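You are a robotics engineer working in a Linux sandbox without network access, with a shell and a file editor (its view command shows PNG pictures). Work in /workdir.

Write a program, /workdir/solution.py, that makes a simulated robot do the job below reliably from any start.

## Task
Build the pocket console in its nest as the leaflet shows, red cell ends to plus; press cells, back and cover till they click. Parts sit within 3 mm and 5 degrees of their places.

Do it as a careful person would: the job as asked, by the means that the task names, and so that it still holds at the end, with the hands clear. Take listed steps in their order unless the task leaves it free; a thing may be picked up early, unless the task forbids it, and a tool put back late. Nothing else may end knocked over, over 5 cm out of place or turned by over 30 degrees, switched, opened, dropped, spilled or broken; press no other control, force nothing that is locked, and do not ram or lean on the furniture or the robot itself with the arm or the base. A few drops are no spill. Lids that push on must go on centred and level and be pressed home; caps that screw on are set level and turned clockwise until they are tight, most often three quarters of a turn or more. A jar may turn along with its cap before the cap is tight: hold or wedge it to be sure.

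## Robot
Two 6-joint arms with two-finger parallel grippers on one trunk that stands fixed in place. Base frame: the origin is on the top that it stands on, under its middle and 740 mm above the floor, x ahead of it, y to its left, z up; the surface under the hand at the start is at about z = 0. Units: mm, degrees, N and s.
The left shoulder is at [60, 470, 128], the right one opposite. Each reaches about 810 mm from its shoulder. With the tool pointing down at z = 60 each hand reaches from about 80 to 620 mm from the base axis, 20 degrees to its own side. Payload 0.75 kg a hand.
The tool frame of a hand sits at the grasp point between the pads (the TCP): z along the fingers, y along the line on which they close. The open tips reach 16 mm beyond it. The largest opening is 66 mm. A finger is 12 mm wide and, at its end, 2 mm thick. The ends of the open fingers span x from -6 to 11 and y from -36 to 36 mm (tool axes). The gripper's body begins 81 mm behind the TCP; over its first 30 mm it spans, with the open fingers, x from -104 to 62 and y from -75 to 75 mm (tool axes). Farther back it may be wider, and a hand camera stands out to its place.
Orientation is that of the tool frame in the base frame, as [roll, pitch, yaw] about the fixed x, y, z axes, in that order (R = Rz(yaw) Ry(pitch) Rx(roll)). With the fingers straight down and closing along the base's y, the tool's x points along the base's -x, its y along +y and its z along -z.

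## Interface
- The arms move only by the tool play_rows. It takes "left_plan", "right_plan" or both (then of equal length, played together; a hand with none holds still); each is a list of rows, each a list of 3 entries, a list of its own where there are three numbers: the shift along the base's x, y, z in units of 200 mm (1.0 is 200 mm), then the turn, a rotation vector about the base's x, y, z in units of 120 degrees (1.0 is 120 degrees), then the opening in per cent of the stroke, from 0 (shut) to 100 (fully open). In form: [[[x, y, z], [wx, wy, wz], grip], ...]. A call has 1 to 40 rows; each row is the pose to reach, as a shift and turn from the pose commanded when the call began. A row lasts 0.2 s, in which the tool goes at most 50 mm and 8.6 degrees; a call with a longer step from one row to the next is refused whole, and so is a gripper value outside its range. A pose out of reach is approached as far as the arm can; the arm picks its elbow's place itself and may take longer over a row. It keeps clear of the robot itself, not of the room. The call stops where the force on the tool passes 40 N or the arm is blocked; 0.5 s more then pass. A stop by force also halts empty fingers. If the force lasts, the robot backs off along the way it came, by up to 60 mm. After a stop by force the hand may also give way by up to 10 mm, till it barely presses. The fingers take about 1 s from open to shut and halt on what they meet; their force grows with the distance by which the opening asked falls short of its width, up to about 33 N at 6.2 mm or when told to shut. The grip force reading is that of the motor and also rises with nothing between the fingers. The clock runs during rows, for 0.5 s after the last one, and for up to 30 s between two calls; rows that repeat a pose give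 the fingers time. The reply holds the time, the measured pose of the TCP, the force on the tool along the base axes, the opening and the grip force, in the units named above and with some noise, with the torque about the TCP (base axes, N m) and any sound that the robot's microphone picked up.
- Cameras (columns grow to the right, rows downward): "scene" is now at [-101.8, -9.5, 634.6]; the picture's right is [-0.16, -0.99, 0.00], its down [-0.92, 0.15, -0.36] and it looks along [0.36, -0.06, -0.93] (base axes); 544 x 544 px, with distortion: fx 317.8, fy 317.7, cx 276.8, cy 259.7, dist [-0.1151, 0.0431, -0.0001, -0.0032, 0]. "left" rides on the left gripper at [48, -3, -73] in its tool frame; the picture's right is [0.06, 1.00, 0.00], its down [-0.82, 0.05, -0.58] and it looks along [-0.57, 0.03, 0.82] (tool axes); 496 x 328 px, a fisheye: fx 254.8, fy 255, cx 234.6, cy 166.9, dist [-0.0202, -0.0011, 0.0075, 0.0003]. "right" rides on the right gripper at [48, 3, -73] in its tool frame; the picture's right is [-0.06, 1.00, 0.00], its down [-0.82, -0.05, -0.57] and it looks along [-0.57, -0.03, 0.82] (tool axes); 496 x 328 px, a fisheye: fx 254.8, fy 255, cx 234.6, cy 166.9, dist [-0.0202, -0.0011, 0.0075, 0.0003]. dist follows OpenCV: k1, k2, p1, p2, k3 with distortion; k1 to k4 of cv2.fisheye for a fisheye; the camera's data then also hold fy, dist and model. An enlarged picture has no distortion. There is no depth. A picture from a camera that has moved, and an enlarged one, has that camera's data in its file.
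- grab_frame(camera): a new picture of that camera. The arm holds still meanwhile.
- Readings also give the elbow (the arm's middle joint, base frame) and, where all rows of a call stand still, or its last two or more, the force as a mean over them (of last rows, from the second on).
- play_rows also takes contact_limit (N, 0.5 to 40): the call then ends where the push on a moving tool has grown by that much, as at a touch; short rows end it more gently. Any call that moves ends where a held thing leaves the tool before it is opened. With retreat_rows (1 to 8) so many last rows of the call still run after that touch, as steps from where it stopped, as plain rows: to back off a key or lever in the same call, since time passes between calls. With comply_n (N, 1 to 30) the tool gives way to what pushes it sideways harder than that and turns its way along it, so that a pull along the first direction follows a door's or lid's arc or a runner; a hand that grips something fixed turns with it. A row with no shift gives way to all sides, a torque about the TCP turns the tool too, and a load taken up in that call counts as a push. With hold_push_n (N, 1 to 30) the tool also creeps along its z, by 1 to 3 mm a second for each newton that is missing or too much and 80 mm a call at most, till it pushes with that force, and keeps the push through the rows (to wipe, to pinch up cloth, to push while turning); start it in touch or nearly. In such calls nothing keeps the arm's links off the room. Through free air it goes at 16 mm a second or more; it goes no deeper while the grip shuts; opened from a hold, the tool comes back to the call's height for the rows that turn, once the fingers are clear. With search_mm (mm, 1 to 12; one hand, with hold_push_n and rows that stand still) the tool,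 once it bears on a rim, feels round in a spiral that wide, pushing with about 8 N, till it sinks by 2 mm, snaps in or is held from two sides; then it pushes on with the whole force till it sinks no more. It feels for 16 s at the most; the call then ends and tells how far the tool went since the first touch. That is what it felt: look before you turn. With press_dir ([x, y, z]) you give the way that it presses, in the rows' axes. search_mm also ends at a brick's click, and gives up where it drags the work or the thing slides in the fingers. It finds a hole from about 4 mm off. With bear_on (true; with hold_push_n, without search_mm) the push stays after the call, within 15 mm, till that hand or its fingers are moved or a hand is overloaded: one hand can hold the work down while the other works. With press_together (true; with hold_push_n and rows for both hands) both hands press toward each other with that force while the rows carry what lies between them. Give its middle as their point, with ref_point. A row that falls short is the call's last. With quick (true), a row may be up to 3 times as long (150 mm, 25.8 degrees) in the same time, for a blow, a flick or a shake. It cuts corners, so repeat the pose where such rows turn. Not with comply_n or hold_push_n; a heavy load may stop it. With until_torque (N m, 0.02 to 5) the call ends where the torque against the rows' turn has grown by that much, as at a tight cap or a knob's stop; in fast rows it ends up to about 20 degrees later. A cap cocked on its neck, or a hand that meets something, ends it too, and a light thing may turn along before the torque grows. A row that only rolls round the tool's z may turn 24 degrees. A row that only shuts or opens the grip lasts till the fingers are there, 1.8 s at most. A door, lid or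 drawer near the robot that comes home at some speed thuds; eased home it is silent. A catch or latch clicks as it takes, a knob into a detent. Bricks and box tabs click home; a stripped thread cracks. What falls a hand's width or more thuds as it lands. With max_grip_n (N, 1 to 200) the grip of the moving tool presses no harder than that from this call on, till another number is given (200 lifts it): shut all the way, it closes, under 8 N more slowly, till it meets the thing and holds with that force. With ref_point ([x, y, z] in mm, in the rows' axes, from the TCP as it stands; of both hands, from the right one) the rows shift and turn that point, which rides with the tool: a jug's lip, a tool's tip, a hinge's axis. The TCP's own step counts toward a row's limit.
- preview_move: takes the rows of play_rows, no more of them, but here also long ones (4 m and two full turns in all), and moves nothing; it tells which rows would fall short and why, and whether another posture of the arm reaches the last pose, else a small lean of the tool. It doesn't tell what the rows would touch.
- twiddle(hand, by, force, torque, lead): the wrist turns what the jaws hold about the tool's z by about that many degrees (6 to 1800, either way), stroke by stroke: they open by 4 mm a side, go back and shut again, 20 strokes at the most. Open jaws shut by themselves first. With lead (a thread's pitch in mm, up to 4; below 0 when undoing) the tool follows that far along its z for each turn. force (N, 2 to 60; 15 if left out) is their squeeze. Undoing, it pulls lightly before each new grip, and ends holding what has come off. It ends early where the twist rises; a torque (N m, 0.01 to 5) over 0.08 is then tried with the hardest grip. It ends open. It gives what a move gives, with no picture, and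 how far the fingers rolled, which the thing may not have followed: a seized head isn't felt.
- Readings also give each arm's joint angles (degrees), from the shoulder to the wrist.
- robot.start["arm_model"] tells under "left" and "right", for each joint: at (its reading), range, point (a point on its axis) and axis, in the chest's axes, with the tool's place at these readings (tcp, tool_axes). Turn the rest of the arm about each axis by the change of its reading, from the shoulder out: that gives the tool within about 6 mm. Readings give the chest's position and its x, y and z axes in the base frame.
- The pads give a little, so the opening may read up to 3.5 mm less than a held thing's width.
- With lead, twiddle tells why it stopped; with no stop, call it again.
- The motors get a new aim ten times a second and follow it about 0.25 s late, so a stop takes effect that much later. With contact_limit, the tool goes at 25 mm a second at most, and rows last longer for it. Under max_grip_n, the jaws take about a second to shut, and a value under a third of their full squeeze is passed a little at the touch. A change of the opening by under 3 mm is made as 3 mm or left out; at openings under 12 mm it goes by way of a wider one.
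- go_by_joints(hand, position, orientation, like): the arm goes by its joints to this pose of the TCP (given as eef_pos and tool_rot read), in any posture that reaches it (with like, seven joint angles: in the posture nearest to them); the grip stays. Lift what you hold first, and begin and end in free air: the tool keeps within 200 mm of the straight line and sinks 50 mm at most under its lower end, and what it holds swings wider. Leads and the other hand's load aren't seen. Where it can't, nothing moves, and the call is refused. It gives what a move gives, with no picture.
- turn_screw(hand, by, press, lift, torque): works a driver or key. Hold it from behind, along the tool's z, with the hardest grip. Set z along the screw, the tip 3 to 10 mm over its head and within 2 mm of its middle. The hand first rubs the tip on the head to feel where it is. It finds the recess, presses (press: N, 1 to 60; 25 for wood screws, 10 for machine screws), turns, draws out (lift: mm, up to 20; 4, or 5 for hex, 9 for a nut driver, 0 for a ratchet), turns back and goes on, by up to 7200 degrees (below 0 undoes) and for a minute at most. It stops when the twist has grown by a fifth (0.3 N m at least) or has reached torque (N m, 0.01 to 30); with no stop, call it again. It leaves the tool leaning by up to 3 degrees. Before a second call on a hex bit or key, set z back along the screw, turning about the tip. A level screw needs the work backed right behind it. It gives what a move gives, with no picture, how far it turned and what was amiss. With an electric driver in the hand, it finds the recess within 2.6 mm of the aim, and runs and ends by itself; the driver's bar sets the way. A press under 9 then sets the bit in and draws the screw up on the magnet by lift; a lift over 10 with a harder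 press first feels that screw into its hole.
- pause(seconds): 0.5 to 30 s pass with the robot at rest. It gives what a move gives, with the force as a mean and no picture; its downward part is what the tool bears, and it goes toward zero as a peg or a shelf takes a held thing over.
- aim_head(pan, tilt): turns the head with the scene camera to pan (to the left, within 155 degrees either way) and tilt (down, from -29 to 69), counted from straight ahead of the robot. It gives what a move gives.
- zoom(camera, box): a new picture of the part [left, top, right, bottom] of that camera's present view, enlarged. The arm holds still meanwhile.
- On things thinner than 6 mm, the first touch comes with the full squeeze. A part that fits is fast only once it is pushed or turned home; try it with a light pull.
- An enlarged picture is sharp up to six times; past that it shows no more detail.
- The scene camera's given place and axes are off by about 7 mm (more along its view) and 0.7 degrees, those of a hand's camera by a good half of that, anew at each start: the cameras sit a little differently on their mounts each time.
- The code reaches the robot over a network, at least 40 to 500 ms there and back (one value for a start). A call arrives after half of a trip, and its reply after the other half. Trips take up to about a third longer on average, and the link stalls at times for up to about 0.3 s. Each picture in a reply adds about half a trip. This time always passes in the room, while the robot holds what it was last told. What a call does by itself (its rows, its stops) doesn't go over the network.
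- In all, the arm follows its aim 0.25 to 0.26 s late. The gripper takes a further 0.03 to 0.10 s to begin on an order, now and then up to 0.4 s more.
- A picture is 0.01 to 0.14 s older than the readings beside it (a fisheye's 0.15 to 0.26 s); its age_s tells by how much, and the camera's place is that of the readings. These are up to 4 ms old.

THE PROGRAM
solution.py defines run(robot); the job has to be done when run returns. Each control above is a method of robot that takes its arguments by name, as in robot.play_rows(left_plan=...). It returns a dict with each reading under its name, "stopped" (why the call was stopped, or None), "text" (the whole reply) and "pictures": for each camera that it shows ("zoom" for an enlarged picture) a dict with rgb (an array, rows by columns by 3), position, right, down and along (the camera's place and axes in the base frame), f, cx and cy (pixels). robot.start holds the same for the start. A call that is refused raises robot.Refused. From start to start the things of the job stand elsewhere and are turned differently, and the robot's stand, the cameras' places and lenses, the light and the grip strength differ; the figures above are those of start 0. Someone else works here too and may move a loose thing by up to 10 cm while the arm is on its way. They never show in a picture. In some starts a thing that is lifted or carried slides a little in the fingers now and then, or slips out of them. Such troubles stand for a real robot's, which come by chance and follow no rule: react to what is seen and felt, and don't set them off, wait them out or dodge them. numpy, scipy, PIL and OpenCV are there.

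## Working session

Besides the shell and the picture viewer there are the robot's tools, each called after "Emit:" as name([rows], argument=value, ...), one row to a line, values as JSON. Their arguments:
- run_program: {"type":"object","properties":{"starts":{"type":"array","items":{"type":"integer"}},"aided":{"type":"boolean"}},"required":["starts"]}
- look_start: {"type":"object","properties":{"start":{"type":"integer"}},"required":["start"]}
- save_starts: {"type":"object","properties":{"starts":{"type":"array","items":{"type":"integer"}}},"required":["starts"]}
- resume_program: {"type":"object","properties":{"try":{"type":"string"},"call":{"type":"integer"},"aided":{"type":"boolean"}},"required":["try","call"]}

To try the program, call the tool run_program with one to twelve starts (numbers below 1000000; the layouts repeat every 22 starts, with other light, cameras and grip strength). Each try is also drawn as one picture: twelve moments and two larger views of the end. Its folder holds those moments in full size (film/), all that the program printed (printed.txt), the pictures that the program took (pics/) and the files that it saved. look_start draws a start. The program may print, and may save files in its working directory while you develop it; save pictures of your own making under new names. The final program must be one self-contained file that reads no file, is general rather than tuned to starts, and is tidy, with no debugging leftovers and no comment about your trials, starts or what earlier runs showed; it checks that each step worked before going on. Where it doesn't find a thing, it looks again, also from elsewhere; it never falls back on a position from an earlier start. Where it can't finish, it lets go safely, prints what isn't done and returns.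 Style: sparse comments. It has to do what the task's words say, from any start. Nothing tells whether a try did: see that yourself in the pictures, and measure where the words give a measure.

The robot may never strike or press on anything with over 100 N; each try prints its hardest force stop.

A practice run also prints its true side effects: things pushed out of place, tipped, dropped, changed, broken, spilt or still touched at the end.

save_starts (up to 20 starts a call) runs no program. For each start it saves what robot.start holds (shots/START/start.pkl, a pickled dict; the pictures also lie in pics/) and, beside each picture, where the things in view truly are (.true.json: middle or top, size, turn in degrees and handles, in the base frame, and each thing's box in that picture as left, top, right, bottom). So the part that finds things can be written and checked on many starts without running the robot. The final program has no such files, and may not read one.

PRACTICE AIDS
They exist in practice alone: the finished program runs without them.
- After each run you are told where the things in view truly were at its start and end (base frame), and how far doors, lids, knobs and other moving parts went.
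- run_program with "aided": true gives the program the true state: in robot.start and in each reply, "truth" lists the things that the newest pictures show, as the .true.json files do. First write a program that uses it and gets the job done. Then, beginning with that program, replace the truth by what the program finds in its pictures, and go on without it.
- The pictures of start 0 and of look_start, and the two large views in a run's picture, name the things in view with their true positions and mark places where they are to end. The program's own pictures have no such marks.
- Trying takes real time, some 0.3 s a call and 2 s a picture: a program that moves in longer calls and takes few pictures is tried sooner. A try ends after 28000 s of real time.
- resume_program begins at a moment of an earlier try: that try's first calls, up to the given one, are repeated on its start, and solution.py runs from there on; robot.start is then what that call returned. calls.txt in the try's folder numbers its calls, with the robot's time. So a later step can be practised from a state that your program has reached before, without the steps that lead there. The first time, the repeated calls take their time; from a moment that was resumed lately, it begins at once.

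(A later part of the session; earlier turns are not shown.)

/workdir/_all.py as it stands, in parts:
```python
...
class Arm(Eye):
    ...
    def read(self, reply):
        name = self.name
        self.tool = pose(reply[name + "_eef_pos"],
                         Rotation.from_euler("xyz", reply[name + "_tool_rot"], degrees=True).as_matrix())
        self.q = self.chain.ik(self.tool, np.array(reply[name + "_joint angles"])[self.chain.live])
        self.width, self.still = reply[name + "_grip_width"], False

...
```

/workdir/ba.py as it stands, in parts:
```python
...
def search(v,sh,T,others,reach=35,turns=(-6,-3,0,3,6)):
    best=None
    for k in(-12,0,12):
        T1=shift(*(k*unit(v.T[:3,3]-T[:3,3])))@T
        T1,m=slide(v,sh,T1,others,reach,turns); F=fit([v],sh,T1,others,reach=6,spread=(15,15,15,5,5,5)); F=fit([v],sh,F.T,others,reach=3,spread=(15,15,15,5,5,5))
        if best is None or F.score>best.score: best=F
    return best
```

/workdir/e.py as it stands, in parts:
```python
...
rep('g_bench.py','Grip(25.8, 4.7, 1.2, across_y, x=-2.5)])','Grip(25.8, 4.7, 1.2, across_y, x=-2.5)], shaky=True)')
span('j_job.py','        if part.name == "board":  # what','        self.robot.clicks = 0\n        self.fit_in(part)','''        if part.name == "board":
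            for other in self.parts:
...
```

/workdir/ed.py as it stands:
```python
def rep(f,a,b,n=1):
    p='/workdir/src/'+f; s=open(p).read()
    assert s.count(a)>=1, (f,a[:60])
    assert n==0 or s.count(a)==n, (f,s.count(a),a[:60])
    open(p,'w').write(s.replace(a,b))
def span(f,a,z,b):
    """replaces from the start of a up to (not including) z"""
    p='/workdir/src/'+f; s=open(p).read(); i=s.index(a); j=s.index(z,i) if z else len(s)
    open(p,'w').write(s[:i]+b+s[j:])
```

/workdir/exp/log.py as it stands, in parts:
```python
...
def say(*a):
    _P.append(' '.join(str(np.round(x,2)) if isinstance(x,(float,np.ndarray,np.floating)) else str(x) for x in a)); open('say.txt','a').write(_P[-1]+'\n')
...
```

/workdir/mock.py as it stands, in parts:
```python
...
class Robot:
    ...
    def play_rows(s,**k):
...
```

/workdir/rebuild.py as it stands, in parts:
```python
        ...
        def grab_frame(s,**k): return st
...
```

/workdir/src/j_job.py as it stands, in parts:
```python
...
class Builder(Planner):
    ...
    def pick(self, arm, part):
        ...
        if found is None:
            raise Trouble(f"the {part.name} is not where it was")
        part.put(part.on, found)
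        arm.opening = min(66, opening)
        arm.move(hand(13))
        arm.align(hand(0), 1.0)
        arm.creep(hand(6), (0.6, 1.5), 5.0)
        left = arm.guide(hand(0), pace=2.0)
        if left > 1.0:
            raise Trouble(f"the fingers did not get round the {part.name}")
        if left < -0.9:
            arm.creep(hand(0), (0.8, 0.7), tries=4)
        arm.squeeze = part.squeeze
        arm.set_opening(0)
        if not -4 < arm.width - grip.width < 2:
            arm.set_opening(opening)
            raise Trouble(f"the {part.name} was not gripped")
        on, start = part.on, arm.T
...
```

Emit:
resume_program(try="051_start229", call=1)

```text
start 229: the program ran to its end; ended at 510 s after 432 calls; force stops 0; side effects: none; picture: runs/053_start229/film.png
truly, at the start (base frame, mm): screen module middle [192.0, -219.0, 14.0], turned -90.0 degrees; small speaker middle [132.0, -366.0, 9.0], turned -117.0 degrees; cross keycap middle [194.0, -279.0, 16.0], turned -90.0 degrees; round orange keycap middle [52.0, -204.0, 16.0], turned 30.0 degrees; round teal keycap middle [123.0, -224.0, 10.0], turned 88.0 degrees; shoulder keycap middle [90.0, -231.0, 15.0], turned -90.0 degrees; shoulder keycap middle [90.0, -295.0, 15.0], turned -90.0 degrees; round contact pad middle [194.0, -325.0, 13.0], turned -90.0 degrees; oval contact pad middle [138.0, -323.0, 13.0], turned -90.0 degrees; console main board middle [132.0, 227.0, 20.0], turned -91.0 degrees; small cell middle [73.0, 182.0, 14.0], turned -91.0 degrees; small cell middle [41.0, 182.0, 14.0], turned -91.0 degrees; console back middle [206.0, 226.0, 12.0], turned -91.0 degrees; battery cover middle [58.0, 274.0, 15.0], turned -91.0 degrees; yellow cloth middle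 [290.0, 486.0, 16.0], its own corners [[265.0, 555.0, 1.0], [214.0, 472.0, 1.0], [344.0, 367.0, 1.0], [384.0, 545.0, 1.0]], 34% lying open; pocket console leaflet middle [430.0, -29.0, 133.0], turned -97.0 degrees
truly, at the end (base frame, mm): screen module middle [192.0, -219.0, 14.0], turned -90.0 degrees; small speaker middle [154.0, 17.0, 26.0], turned 40.0 degrees; cross keycap middle [194.0, -279.0, 16.0], turned -90.0 degrees; round orange keycap middle [52.0, -203.0, 16.0], turned 30.0 degrees; round teal keycap middle [123.0, -223.0, 10.0], turned 88.0 degrees; shoulder keycap middle [89.0, -230.0, 15.0], turned -90.0 degrees; shoulder keycap middle [89.0, -294.0, 15.0], turned -90.0 degrees; round contact pad middle [194.0, -325.0, 13.0], turned -90.0 degrees; oval contact pad middle [138.0, -322.0, 13.0], turned -90.0 degrees; console main board middle [132.0, 227.0, 20.0], turned -91.0 degrees; small cell middle [73.0, 182.0, 14.0], turned -91.0 degrees; small cell middle [41.0, 182.0, 14.0], turned -91.0 degrees; console back middle [206.0, 226.0, 12.0], turned -91.0 degrees; battery cover middle [58.0, 274.0, 15.0], turned -91.0 degrees; console face middle [170.0, -30.0, 29.0], turned -90.0 degrees; assembly nest middle [170.0, -30.0, 13.0], turned -90.0 degrees
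```

Emit:
resume_program(try="051_start225", call=1271, aided=true)

```text
start 225: the program ran to its end; ended at 1567 s after 30 calls; force stops 0; side effects: console back is still touched; picture: runs/054_start225/film.png
truly, at the start (base frame, mm): screen module middle [189.0, -221.0, 14.0], turned -90.0 degrees; small speaker middle [170.0, -167.0, 9.0], turned -175.0 degrees; cross keycap middle [191.0, -281.0, 16.0], turned -90.0 degrees; round orange keycap middle [224.0, -163.0, 6.0], turned 91.0 degrees; round teal keycap middle [70.0, -345.0, 10.0], turned -14.0 degrees; shoulder keycap middle [86.0, -233.0, 15.0], turned -90.0 degrees; shoulder keycap middle [86.0, -297.0, 15.0], turned -90.0 degrees; round contact pad middle [191.0, -327.0, 13.0], turned -90.0 degrees; oval contact pad middle [135.0, -325.0, 13.0], turned -90.0 degrees; console main board middle [157.0, 199.0, 20.0], turned -90.0 degrees; small cell middle [99.0, 152.0, 14.0], turned -90.0 degrees; small cell middle [67.0, 152.0, 14.0], turned -90.0 degrees; console back middle [231.0, 199.0, 12.0], turned -90.0 degrees; battery cover middle [82.0, 244.0, 15.0], turned -90.0 degrees; pocket console leaflet middle [430.0, -27.0, 133.0], turned -87.0 degrees; console face middle [170.0, -30.0, 29.0], turned -90.0 degrees
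truly, at the end (base frame, mm): console main board middle [173.0, -38.0, 67.0], turned -90.0 degrees; small cell middle [186.0, -38.0, 70.0], turned -89.0 degrees; small cell middle [160.0, -38.0, 69.0], turned -89.0 degrees; console back middle [173.0, -38.0, 71.0], turned -89.0 degrees; battery cover middle [82.0, 244.0, 15.0], turned -90.0 degrees; console face middle [174.0, -38.0, 58.0], turned -90.0 degrees; assembly nest middle [170.0, -30.0, 13.0], turned -90.0 degrees; key tray middle [137.0, -267.0, 15.0], turned -90.0 degrees; pocket console leaflet middle [430.0, -27.0, 133.0], turned -87.0 degrees; board tray middle [155.0, 199.0, 15.0], turned -90.0 degrees; orange t-shirt middle [299.0, -530.0, 30.0], its own corners (two of the hem, then the upper outer ends) [[221.0, -509.0, 2.0], [288.0, -559.0, 5.0], [286.0, -615.0, 1.0], [243.0, -441.0, 1.0]], the middle of its top edge [396.0, -555.0, 9.0], 18% lying open
start [178.7, -24.5, 64.8] [0.2, -1.8, 5.3] None
push [178.6, -24.4, 64.8] [2.0, -9.2, 13.9] None
push [178.7, -24.3, 64.8] [2.8, -10.8, 19.0] None
push [178.7, -24.3, 64.8] [0.0, -2.7, 21.7] None
pushed [178.7, -24.3, 64.8] [0.0, -2.7, 21.7] 49.0 None None [('back', [170.0, -30.0, 42.0], [33.0, 50.0], 0), ('face', [170.0, -30.0, 29.0], [20.0, 37.0], 0)]
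up [178.7, -22.5, 65.2] [0.1, 1.9, -3.6] 49.0 None None [('back', [170.0, -30.0, 42.0], [33.0, 50.0], 0), ('face', [170.0, -30.0, 29.0], [20.0, 37.0], 0)]
shut [178.6, -24.9, 57.3] [-2.6, 5.4, 1.6] 57.4 None None [('back', [171.0, -30.0, 42.0], [33.0, 50.0], 0), ('face', [170.0, -30.0, 29.0], [20.0, 37.0], 0)]
pull [178.6, -24.7, 57.3] [0.8, -3.2, -1.1] 57.4 None None [('back', [171.0, -30.0, 42.0], [33.0, 50.0], 0), ('face', [170.0, -30.0, 29.0], [20.0, 37.0], 0)]
pull [178.6, -25.7, 58.6] [-1.7, 5.5, -7.1] 57.4 None None [('back', [171.0, -31.0, 43.0], [35.0, 52.0], 0), ('face', [171.0, -30.0, 30.0], [22.0, 39.0], 0)]
pull [178.5, -25.8, 59.7] [1.5, -7.6, -7.6] 57.4 None None [('back', [171.0, -31.0, 44.0], [36.0, 53.0], 0), ('face', [171.0, -30.0, 31.0], [22.0, 40.0], 0)]
pull [180.3, -29.4, 75.7] [1.0, -4.5, -7.2] 57.4 None None [('back', [173.0, -35.0, 60.0], [52.0, 69.0], 1), ('face', [173.0, -34.0, 47.0], [38.0, 56.0], 1)]
pull [181.3, -32.7, 85.7] [0.7, -0.6, -8.8] 57.4 None None [('back', [173.0, -38.0, 71.0], [60.0, 81.0], 2), ('face', [174.0, -38.0, 58.0], [47.0, 68.0], 2)]
```

```bash
cd /workdir && cat src/*.py > solution.py; grep -v "obs \|DRIFT" runs/053_start229/say.txt | cut -c1-200 | awk '/ORACLE/{n++; if(n>2) next} !/ORACLE/{if(n>2) print "     ("n" oracle)"; n=0} {print}' | tail -n 75
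```

```text
  11+0  #9    look_round [0] -> None
  11+43 #19    calibrate right [15] -> None
  11+64 #25   study cross key [ 202.08 -282.66   10.01] [21] -> True
  11+64 #25  locate cross key [21] -> None
  75+14 #28   look_round [1] -> None
  89+22 #37   study orange key [  49.51 -206.55   10.14] [6] -> True
  75+36 #37  locate orange key [7] -> None
 111+12 #40   look_round [1] -> None
 122+22 #49   study teal key [ 119.13 -224.45   10.22] [6] -> True
 111+34 #49  locate teal key [7] -> None
 144+12 #52   look_round [1] -> None
     ORACLE 27 2 [ 128. -357.   31.]  row 9, 10, 11, 12, 13, 14, 15, 16, 17, 18, 19, 20, 21, 22, 23, 24, 25, 26, 27 (row 9: the arm would m
     ORACLE 31 -4 [ 128. -357.   31.]  row 8, 9, 10, 11, 12, 13, 14, 15, 16, 17, 18, 19, 20, 21, 22, 23, 24, 25, 26, 27, 28, 29, 30, 31 (row
     (5 oracle)
 156+24 #61   study speaker [ 126.16 -363.73   10.19] [6] -> True
 144+35 #61  locate speaker [7] -> None
   1+179#61 take_stock [46] -> None
     ORACLE 15 -5 [ 128. -365.    7.]  row 14, 15 (row 14: the arm would meet the robot's body; short by 8.0 mm and 0.0 degrees; no clear po
     ORACLE 17 -5 [ 128. -365.    7.]  row 16, 17 (row 16: the arm would meet the robot's body; short by 8.0 mm and 0.0 degrees; no clear po
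     (58 oracle)
 195+0  #61    choose_grasp right speaker [0] -> (grip18/2.4 <1.1 -0.3 1.7 l120> 26)
 238+0  #63    align <127.1 -364.1 7.3 l152> [0] -> None [ -6.06  -0.75 -10.55] [ 0.2 -0.3 -0. ]
 238+2  #63    creep <129.9 -363.4 12.6 l152> [2] -> None [ 0.11 -0.14 -0.53] [-0.1  0.2 -0.1]
 240+8  #63    guide <127.1 -364.1 7.3 l152> [7] -> 1.62 [-0.36 -0.06 -1.64] [0.1 0.1 0. ]
 180+68 #63   pick right speaker [14] -> !! the fingers did not get round the speaker
 180+68 #63  attempt speaker [14] -> !! the fingers did not get round the speaker
 248+4  #63  recover [3] -> None
 252+4  #66  look_round [1] -> None
     ORACLE 24 -2 [ 112. -337.   51.]  row 6, 7, 8, 9, 10, 11, 12, 13, 14, 15, 16, 17, 18, 19, 20, 21, 22, 23, 24 (row 6: the arm would meet
     ORACLE 26 3 [ 112. -337.   51.]  row 15, 16, 17, 18, 19, 20, 21, 22, 23, 24, 25, 26 (row 15: the arm would meet the robot's body; shor
     (6 oracle)
 256+34 #72    study speaker [ 127.72 -365.16    9.51] [8] -> True
 256+34 #72   locate speaker [8] -> None
     ORACLE 19 4 [ 127. -364.    7.]  row 18, 19 (row 18: the arm would meet the robot's body; short by 18.0 mm and 0.0 degrees; no clear p
     ORACLE 20 4 [ 127. -364.    7.]  row 19, 20 (row 19: the arm would meet the robot's body; short by 18.0 mm and 0.0 degrees; no clear p
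     (58 oracle)
 308+0  #72    choose_grasp right speaker [0] -> (grip18/2.4 <1.0 -0.6 1.7 l120> 26)
 354+0  #74    align <126.9 -363.9 7.0 l153> [0] -> None [ -5.62  -0.81 -11.73] [ 0.2 -0.1 -0.2]
 354+4  #74    creep <129.5 -363.2 12.3 l153> [4] -> None [ 0.01  0.15 -0.15] [-0.1  0.4 -0.3]
 358+8  #74    guide <126.9 -363.9 7.0 l153> [7] -> 0.88 [-1.36  0.35 -0.88] [0.1 0.5 0. ]
     in hand #75 True [0.98, 0.97] [ 1.16 -0.02  0.04 -0.29  2.06 -0.49] at [ 1.76 -0.02 -0.2 ] hold z -0.24 w 16.6
 369+4  #75    guide <127.0 -364.2 14.1 l153> [3] -> -0.47 [-0.58 -0.56 -0.47] [ 0.8 -0.4  0. ]
 290+84 #75   pick right speaker [23] -> None
     in hand #76 True [0.94, 0.94] [ 0.01 -0.02  0.02  0.09  0.07  0.14] at [ 1.77 -0.04 -0.18] hold z -0.24 w 16.6
 376+0  #76    resting right speaker [0] -> <158.4 -275.7 7.0 l20>
 387+6  #77    guide <158.5 -275.7 9.5 l142> [5] -> -0.17 [-0.27  0.52  0.01] [-0.3  0.1 -0.2]
 394+4  #77     creep <154.4 -276.2 15.0 l142> [3] -> None [-0.8  -0.74  0.5 ] [ 1.1 -0.1  0.1]
 392+7  #77    let_go right key tray [5] -> None
 376+24 #77   set_down right [13] -> None
 256+143#77  attempt speaker [45] -> False
 399+31 #83    study speaker [ 160.01 -276.21   10.72] [9] -> True
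 399+31 #83   locate speaker [9] -> None
 431+0  #83    choose_grasp right speaker [0] -> (grip12/6.7 <0.0 0.0 5.4 l180> 20)
 451+0  #85    align <159.7 -275.4 9.6 l179> [0] -> None [  0.72   0.61 -12.7 ] [ 0.3 -0.1  0.2]
 451+1  #85    creep <159.7 -275.3 15.6 l179> [1] -> None [ 0.24 -0.06 -1.45] [-0.1  0.1  0.1]
 452+7  #85    guide <159.7 -275.4 9.6 l179> [6] -> -0.89 [0.93 0.67 0.89] [ 0.5 -0.2  0.2]
     in hand #86 True [0.92, 0.9] [-0.37  0.01 -0.    0.5  -0.44  0.  ] at [-0.96  0.03  0.69] hold z 0.7 w 10.4
 462+4  #86    guide <159.0 -275.6 13.9 l179> [3] -> -1.45 [-1.23 -1.37 -1.45] [ 0.4 -0.3 -0.1]
 431+37 #86   pick right speaker [17] -> None
     in hand #87 True [0.93, 0.93] [ 0.02  0.02 -0.   -0.11  0.1  -0.  ] at [-0.94  0.05  0.69] hold z 0.7 w 10.4
     in hand #89 True [0.93, 0.94] [ 0.   -0.11 -0.01  0.31 -0.12  0.  ] at [-0.94 -0.05  0.69] hold z 0.7 w 10.4
 480+0  #89    align <148.3 17.8 26.5 l179> [0] -> None [-0.36  1.43 -9.13] [ 0.1 -0.1 -0.1]
 480+3  #89    creep <148.3 17.8 32.1 l179> [3] -> None [ 0.02 -0.24 -0.32] [-0.1 -0.1 -0.1]
     in hand #91 True [0.94, 0.94] [ 0.03  0.01 -0.02 -0.23  0.27 -0.  ] at [-0.91 -0.04  0.67] hold z 0.7 w 10.4
 484+0  #91    align <148.4 17.9 26.5 l180> [0] -> None [-0.01 -0.28 -5.91] [-0.3 -0.3 -0.1]
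 484+5  #91    creep <148.4 17.9 31.1 l180> [4] -> None [-0.11 -0.15  0.19] [-0.2 -0.3 -0.1]
 490+4  #91    guide <148.4 17.9 26.5 l180> [4] -> -0.09 [0.27 0.64 0.09] [-0.2 -0.3 -0.1]
 496+3  #91     creep <147.6 17.5 33.4 l179> [3] -> None [ 0.48 -0.22  0.76] [ 0.7  0.1 -0. ]
 494+7  #91    let_go right face [5] -> None
 468+33 #91   seat right <-16.0 47.0 22.0 l0> [20] -> None
 509    #95    SITS speaker [0.2 0.7] [ 0.1 -0.2  0.7 -0.1 -0.1  0. ] 0.95 
 399+110#95  attempt speaker [51] -> True
     WALL 604 cpu 119
 180+329#95 fit_in speaker [114] -> None
```

```bash
cd /workdir && python - <<'E'
L=[l.split() for l in open('runs/051_start229/calls.txt')]
t={int(l[0]):float(l[1]) for l in L}
for a,n in ((282,13),(363,12),(439,12),(549,15),(665,12),(754,10),(848,4),(904,11),(988,16),(1075,12),(1197,4)):
    print(a,[round(t[k]-t[k-1],1) for k in range(a,a+n)])
E
grep -h "did not get round" runs/0[3-5]*/say.txt | grep " pick " | wc -l
python - <<'E'
import glob,re
for d in sorted(glob.glob('/workdir/runs/*/say.txt')):
    if int(d.split('/')[3][:3])<26: continue
    L=open(d).read().split('\n'); o=[]
    for k,l in enumerate(L):
        if ' pick ' in l and 'did not get round' in l:
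            m=re.search(r'-> (\S+) (\[.*?\])',L[k-1]); o.append(l.split('round the ')[1]+' '+(m.group(1) if m else '?'))
    if o: print(d.split('/')[3],o)
E
```

```text
282 [1.6, 1.2, 1.1, 1.1, 1.1, 1.1, 1.2, 1.1, 1.1, 1.1, 1.2, 1.1, 1.3]
363 [1.6, 1.1, 1.2, 1.1, 1.1, 1.1, 1.1, 1.1, 1.2, 1.1, 1.1, 1.3]
439 [1.7, 1.1, 1.1, 1.1, 1.1, 1.2, 1.1, 1.1, 1.1, 1.1, 1.2, 1.3]
549 [1.7, 1.1, 1.1, 1.1, 1.1, 1.2, 1.1, 1.1, 1.1, 1.2, 1.1, 1.1, 1.1, 1.1, 1.3]
665 [1.6, 1.2, 1.1, 1.1, 1.1, 1.2, 1.1, 1.1, 1.1, 1.1, 1.2, 1.3]
754 [1.7, 1.1, 1.1, 1.2, 1.1, 1.1, 1.1, 2.1, 1.6, 1.2]
848 [1.8, 1.1, 1.2, 1.3]
904 [1.9, 1.1, 1.1, 1.1, 1.2, 1.1, 1.1, 1.1, 1.2, 1.1, 1.3]
988 [1.7, 1.2, 1.1, 1.1, 1.1, 1.2, 1.1, 1.1, 1.1, 1.1, 1.1, 1.1, 1.2, 1.1, 1.1, 1.3]
1075 [1.7, 1.1, 1.1, 1.2, 1.1, 1.1, 1.1, 1.1, 1.1, 1.1, 1.2, 1.3]
1197 [1.8, 1.1, 1.2, 1.3]
14
032_start108 ['orange key 6.21']
032_start130 ['orange key 2.42', 'orange key 1.15']
032_start152 ['orange key 1.77', 'orange key 1.01']
032_start86 ['orange key 1.22']
032_start97 ['speaker 4.24', 'speaker 1.06']
041_start184 ['cover 6.58']
043_start207 ['speaker 1.11', 'speaker 1.24', 'speaker 2.04', 'speaker 2.34']
053_start229 ['speaker 1.62']
```

```bash
cd /workdir && cat > exp/p7.py <<'E'
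import numpy as np


def run(robot):
    def show(tag, r):
        t = robot.grab_frame(camera='right').get('truth') or []
        print(tag, r['right_eef_pos'], r['right_ft_force'], r['right_grip_width'], r.get('stopped') and r['stopped'][:60], [(e['centre'], e['tilt']) for e in t if e['name'] == 'small speaker'])
    show('start', robot.start)
    show('shut', robot.play_rows(max_grip_n=24, right_plan=[[[0, 0, 0], [0, 0, 0], 0]] * 3))
    show('lift', robot.play_rows(right_plan=[[[0.01 * k, 0.005 * k, 0.03 * k], [0, 0, 0], 0] for k in (1, 2, 3, 4, 5, 5)]))
E
cp exp/p7.py solution.py; sed -n '196,222p' runs/051_start229/calls.txt | awk '{printf "%s:%s:%s ",$1,$2,substr($4,1,4)}'
```

```text
196:254.2:prev 197:254.5:prev 198:254.8:prev 199:255.1:prev 200:255.4:prev 201:255.7:prev 202:259.4:prev 203:263.7:play 204:264.6:play 205:264.8:grab 206:265.1:zoom 207:266.7:play 208:267.9:play 209:269.0:play 210:270.1:play 211:271.2:play 212:272.3:play 213:273.4:play 214:274.6:play 215:275.7:play 216:276.8:play 217:278.1:play 218:278.3:prev 219:279.8:play 220:280.7:go_b 221:281.0:prev 222:285.3:play 
```

Emit:
resume_program(try="051_start229", call=293, aided=true)

```text
start 229: the program ran to its end; ended at 397 s after 5 calls; force stops 0; side effects: console speaker is still touched; picture: runs/055_start229/film.png
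truly, at the start (base frame, mm): screen module middle [192.0, -219.0, 14.0], turned -90.0 degrees; small speaker middle [132.0, -366.0, 9.0], turned -117.0 degrees; cross keycap middle [194.0, -279.0, 16.0], turned -90.0 degrees; round orange keycap middle [52.0, -204.0, 16.0], turned 30.0 degrees; round teal keycap middle [123.0, -224.0, 10.0], turned 88.0 degrees; shoulder keycap middle [90.0, -231.0, 15.0], turned -90.0 degrees; shoulder keycap middle [90.0, -295.0, 15.0], turned -90.0 degrees; round contact pad middle [194.0, -325.0, 13.0], turned -90.0 degrees; oval contact pad middle [138.0, -323.0, 13.0], turned -90.0 degrees; console main board middle [132.0, 227.0, 20.0], turned -91.0 degrees; small cell middle [73.0, 182.0, 14.0], turned -91.0 degrees; small cell middle [41.0, 182.0, 14.0], turned -91.0 degrees; console back middle [206.0, 226.0, 12.0], turned -91.0 degrees; battery cover middle [58.0, 274.0, 15.0], turned -91.0 degrees; yellow cloth middle [290.0, 486.0, 16.0], its own corners [[265.0, 555.0, 1.0], [214.0, 472.0, 1.0], [344.0, 367.0, 1.0], [384.0, 545.0, 1.0]], 34% lying open; pocket console leaflet middle [430.0, -29.0, 133.0], turned -97.0 degrees
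truly, at the end (base frame, mm): screen module middle [192.0, -219.0, 14.0], turned -90.0 degrees; small speaker middle [140.0, -364.0, 35.0], turned -127.0 degrees; cross keycap middle [194.0, -279.0, 16.0], turned -90.0 degrees; round orange keycap middle [52.0, -204.0, 16.0], turned 30.0 degrees; round teal keycap middle [123.0, -224.0, 10.0], turned 88.0 degrees; shoulder keycap middle [90.0, -231.0, 15.0], turned -90.0 degrees; shoulder keycap middle [90.0, -295.0, 15.0], turned -90.0 degrees; round contact pad middle [194.0, -325.0, 13.0], turned -90.0 degrees; oval contact pad middle [138.0, -323.0, 13.0], turned -90.0 degrees; console main board middle [132.0, 227.0, 20.0], turned -91.0 degrees; small cell middle [73.0, 182.0, 14.0], turned -91.0 degrees; small cell middle [41.0, 182.0, 14.0], turned -91.0 degrees; console back middle [206.0, 226.0, 12.0], turned -91.0 degrees; battery cover middle [58.0, 274.0, 15.0], turned -91.0 degrees; key tray middle [140.0, -265.0, 15.0], turned -90.0 degrees; orange t-shirt middle [298.0, -530.0, 30.0], its own corners (two of the hem, then the upper outer ends) [[221.0, -510.0, 2.0], [288.0, -559.0, 5.0], [286.0, -616.0, 1.0], [243.0, -441.0, 1.0]], the middle of its top edge [396.0, -555.0, 9.0], 18% lying open
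start [139.4, -358.9, 19.0] [-1.7, -0.8, 4.4] 26.0 None [([132.0, -366.0, 9.0], 47)]
shut [137.1, -358.2, 20.3] [-4.2, -3.2, 11.4] 16.6 None [([130.0, -368.0, 9.0], 48)]
lift [147.4, -354.7, 45.5] [-0.6, 1.6, -8.5] 16.6 None [([140.0, -364.0, 34.0], 48)]
```

Emit:
resume_program(try="051_start229", call=373, aided=true)

```text
start 229: the program ran to its end; ended at 516 s after 5 calls; force stops 0; side effects: console speaker is still touched; picture: runs/056_start229/film.png
truly, at the start (base frame, mm): screen module middle [192.0, -219.0, 14.0], turned -90.0 degrees; small speaker middle [132.0, -366.0, 9.0], turned -117.0 degrees; cross keycap middle [194.0, -279.0, 16.0], turned -90.0 degrees; round orange keycap middle [52.0, -204.0, 16.0], turned 30.0 degrees; round teal keycap middle [123.0, -224.0, 10.0], turned 88.0 degrees; shoulder keycap middle [90.0, -231.0, 15.0], turned -90.0 degrees; shoulder keycap middle [90.0, -295.0, 15.0], turned -90.0 degrees; round contact pad middle [194.0, -325.0, 13.0], turned -90.0 degrees; oval contact pad middle [138.0, -323.0, 13.0], turned -90.0 degrees; console main board middle [132.0, 227.0, 20.0], turned -91.0 degrees; small cell middle [73.0, 182.0, 14.0], turned -91.0 degrees; small cell middle [41.0, 182.0, 14.0], turned -91.0 degrees; console back middle [206.0, 226.0, 12.0], turned -91.0 degrees; battery cover middle [58.0, 274.0, 15.0], turned -91.0 degrees; yellow cloth middle [290.0, 486.0, 16.0], its own corners [[265.0, 555.0, 1.0], [214.0, 472.0, 1.0], [344.0, 367.0, 1.0], [384.0, 545.0, 1.0]], 34% lying open; pocket console leaflet middle [430.0, -29.0, 133.0], turned -97.0 degrees
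truly, at the end (base frame, mm): screen module middle [192.0, -219.0, 14.0], turned -90.0 degrees; small speaker middle [138.0, -364.0, 34.0], turned -116.0 degrees; cross keycap middle [194.0, -279.0, 16.0], turned -90.0 degrees; round orange keycap middle [52.0, -204.0, 16.0], turned 30.0 degrees; round teal keycap middle [123.0, -224.0, 10.0], turned 88.0 degrees; shoulder keycap middle [90.0, -231.0, 15.0], turned -90.0 degrees; shoulder keycap middle [90.0, -295.0, 15.0], turned -90.0 degrees; round contact pad middle [194.0, -325.0, 13.0], turned -90.0 degrees; oval contact pad middle [138.0, -323.0, 13.0], turned -90.0 degrees; console main board middle [132.0, 227.0, 20.0], turned -91.0 degrees; small cell middle [73.0, 182.0, 14.0], turned -91.0 degrees; small cell middle [41.0, 182.0, 14.0], turned -91.0 degrees; console back middle [206.0, 226.0, 12.0], turned -91.0 degrees; battery cover middle [58.0, 274.0, 15.0], turned -91.0 degrees; key tray middle [140.0, -265.0, 15.0], turned -90.0 degrees; orange t-shirt middle [298.0, -530.0, 30.0], its own corners (two of the hem, then the upper outer ends) [[221.0, -510.0, 2.0], [288.0, -559.0, 5.0], [286.0, -616.0, 1.0], [243.0, -441.0, 1.0]], the middle of its top edge [396.0, -555.0, 9.0], 18% lying open
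start [139.6, -366.7, 19.3] [3.3, -2.1, 15.4] 21.2 None [([132.0, -366.0, 9.0], 47)]
shut [139.3, -366.2, 19.4] [-0.5, -5.6, 13.3] 16.6 None [([132.0, -367.0, 9.0], 47)]
lift [145.2, -363.2, 44.4] [-0.7, 1.1, -8.5] 16.6 None [([138.0, -364.0, 34.0], 47)]
```

Emit:
resume_program(try="051_start229", call=449, aided=true)

```text
start 229: the program ran to its end; ended at 617 s after 5 calls; force stops 0; side effects: console speaker is still touched; picture: runs/057_start229/film.png
truly, at the start (base frame, mm): screen module middle [192.0, -219.0, 14.0], turned -90.0 degrees; small speaker middle [132.0, -366.0, 9.0], turned -117.0 degrees; cross keycap middle [194.0, -279.0, 16.0], turned -90.0 degrees; round orange keycap middle [52.0, -204.0, 16.0], turned 30.0 degrees; round teal keycap middle [123.0, -224.0, 10.0], turned 88.0 degrees; shoulder keycap middle [90.0, -231.0, 15.0], turned -90.0 degrees; shoulder keycap middle [90.0, -295.0, 15.0], turned -90.0 degrees; round contact pad middle [194.0, -325.0, 13.0], turned -90.0 degrees; oval contact pad middle [138.0, -323.0, 13.0], turned -90.0 degrees; console main board middle [132.0, 227.0, 20.0], turned -91.0 degrees; small cell middle [73.0, 182.0, 14.0], turned -91.0 degrees; small cell middle [41.0, 182.0, 14.0], turned -91.0 degrees; console back middle [206.0, 226.0, 12.0], turned -91.0 degrees; battery cover middle [58.0, 274.0, 15.0], turned -91.0 degrees; yellow cloth middle [290.0, 486.0, 16.0], its own corners [[265.0, 555.0, 1.0], [214.0, 472.0, 1.0], [344.0, 367.0, 1.0], [384.0, 545.0, 1.0]], 34% lying open; pocket console leaflet middle [430.0, -29.0, 133.0], turned -97.0 degrees
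truly, at the end (base frame, mm): screen module middle [192.0, -219.0, 14.0], turned -90.0 degrees; small speaker middle [136.0, -366.0, 34.0], turned -126.0 degrees; cross keycap middle [194.0, -279.0, 16.0], turned -90.0 degrees; round orange keycap middle [52.0, -204.0, 16.0], turned 30.0 degrees; round teal keycap middle [123.0, -224.0, 10.0], turned 88.0 degrees; shoulder keycap middle [90.0, -231.0, 15.0], turned -90.0 degrees; shoulder keycap middle [90.0, -295.0, 15.0], turned -90.0 degrees; round contact pad middle [194.0, -325.0, 13.0], turned -90.0 degrees; oval contact pad middle [138.0, -323.0, 13.0], turned -90.0 degrees; console main board middle [132.0, 227.0, 20.0], turned -91.0 degrees; small cell middle [73.0, 182.0, 14.0], turned -91.0 degrees; small cell middle [41.0, 182.0, 14.0], turned -91.0 degrees; console back middle [206.0, 226.0, 12.0], turned -91.0 degrees; battery cover middle [58.0, 274.0, 15.0], turned -91.0 degrees; key tray middle [140.0, -265.0, 15.0], turned -90.0 degrees; orange t-shirt middle [298.0, -530.0, 30.0], its own corners (two of the hem, then the upper outer ends) [[221.0, -510.0, 2.0], [288.0, -559.0, 5.0], [286.0, -616.0, 1.0], [243.0, -441.0, 1.0]], the middle of its top edge [396.0, -555.0, 9.0], 18% lying open
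start [142.9, -360.1, 16.4] [9.8, 3.4, 14.1] 25.8 None [([132.0, -366.0, 9.0], 47)]
shut [140.5, -358.1, 17.2] [-0.1, 3.4, 11.6] 14.8 None [([129.0, -365.0, 10.0], 65)]
lift [146.6, -358.3, 41.0] [-0.9, 1.3, -8.6] 14.8 None [([136.0, -366.0, 34.0], 64)]
```

```bash
cd /workdir && python - <<'E'
from ed import *
rep('j_job.py',"""        if left > 1.0:
""","""        if left > min(len(part.misses), 3):  # where there is no room for a full bite, a shallower one has to do
""")
E
awk 'length>120' src/*.py | wc -l; mkdir -p snap/f8 && cp src/*.py snap/f8/ && cat src/*.py > solution.py && python -c "import solution" && diff -r snap/f7 src
```

```text
0
diff -r snap/f7/j_job.py src/j_job.py
36c36
<         if left > 1.0:
---
>         if left > min(len(part.misses), 3):  # where there is no room for a full bite, a shallower one has to do
```

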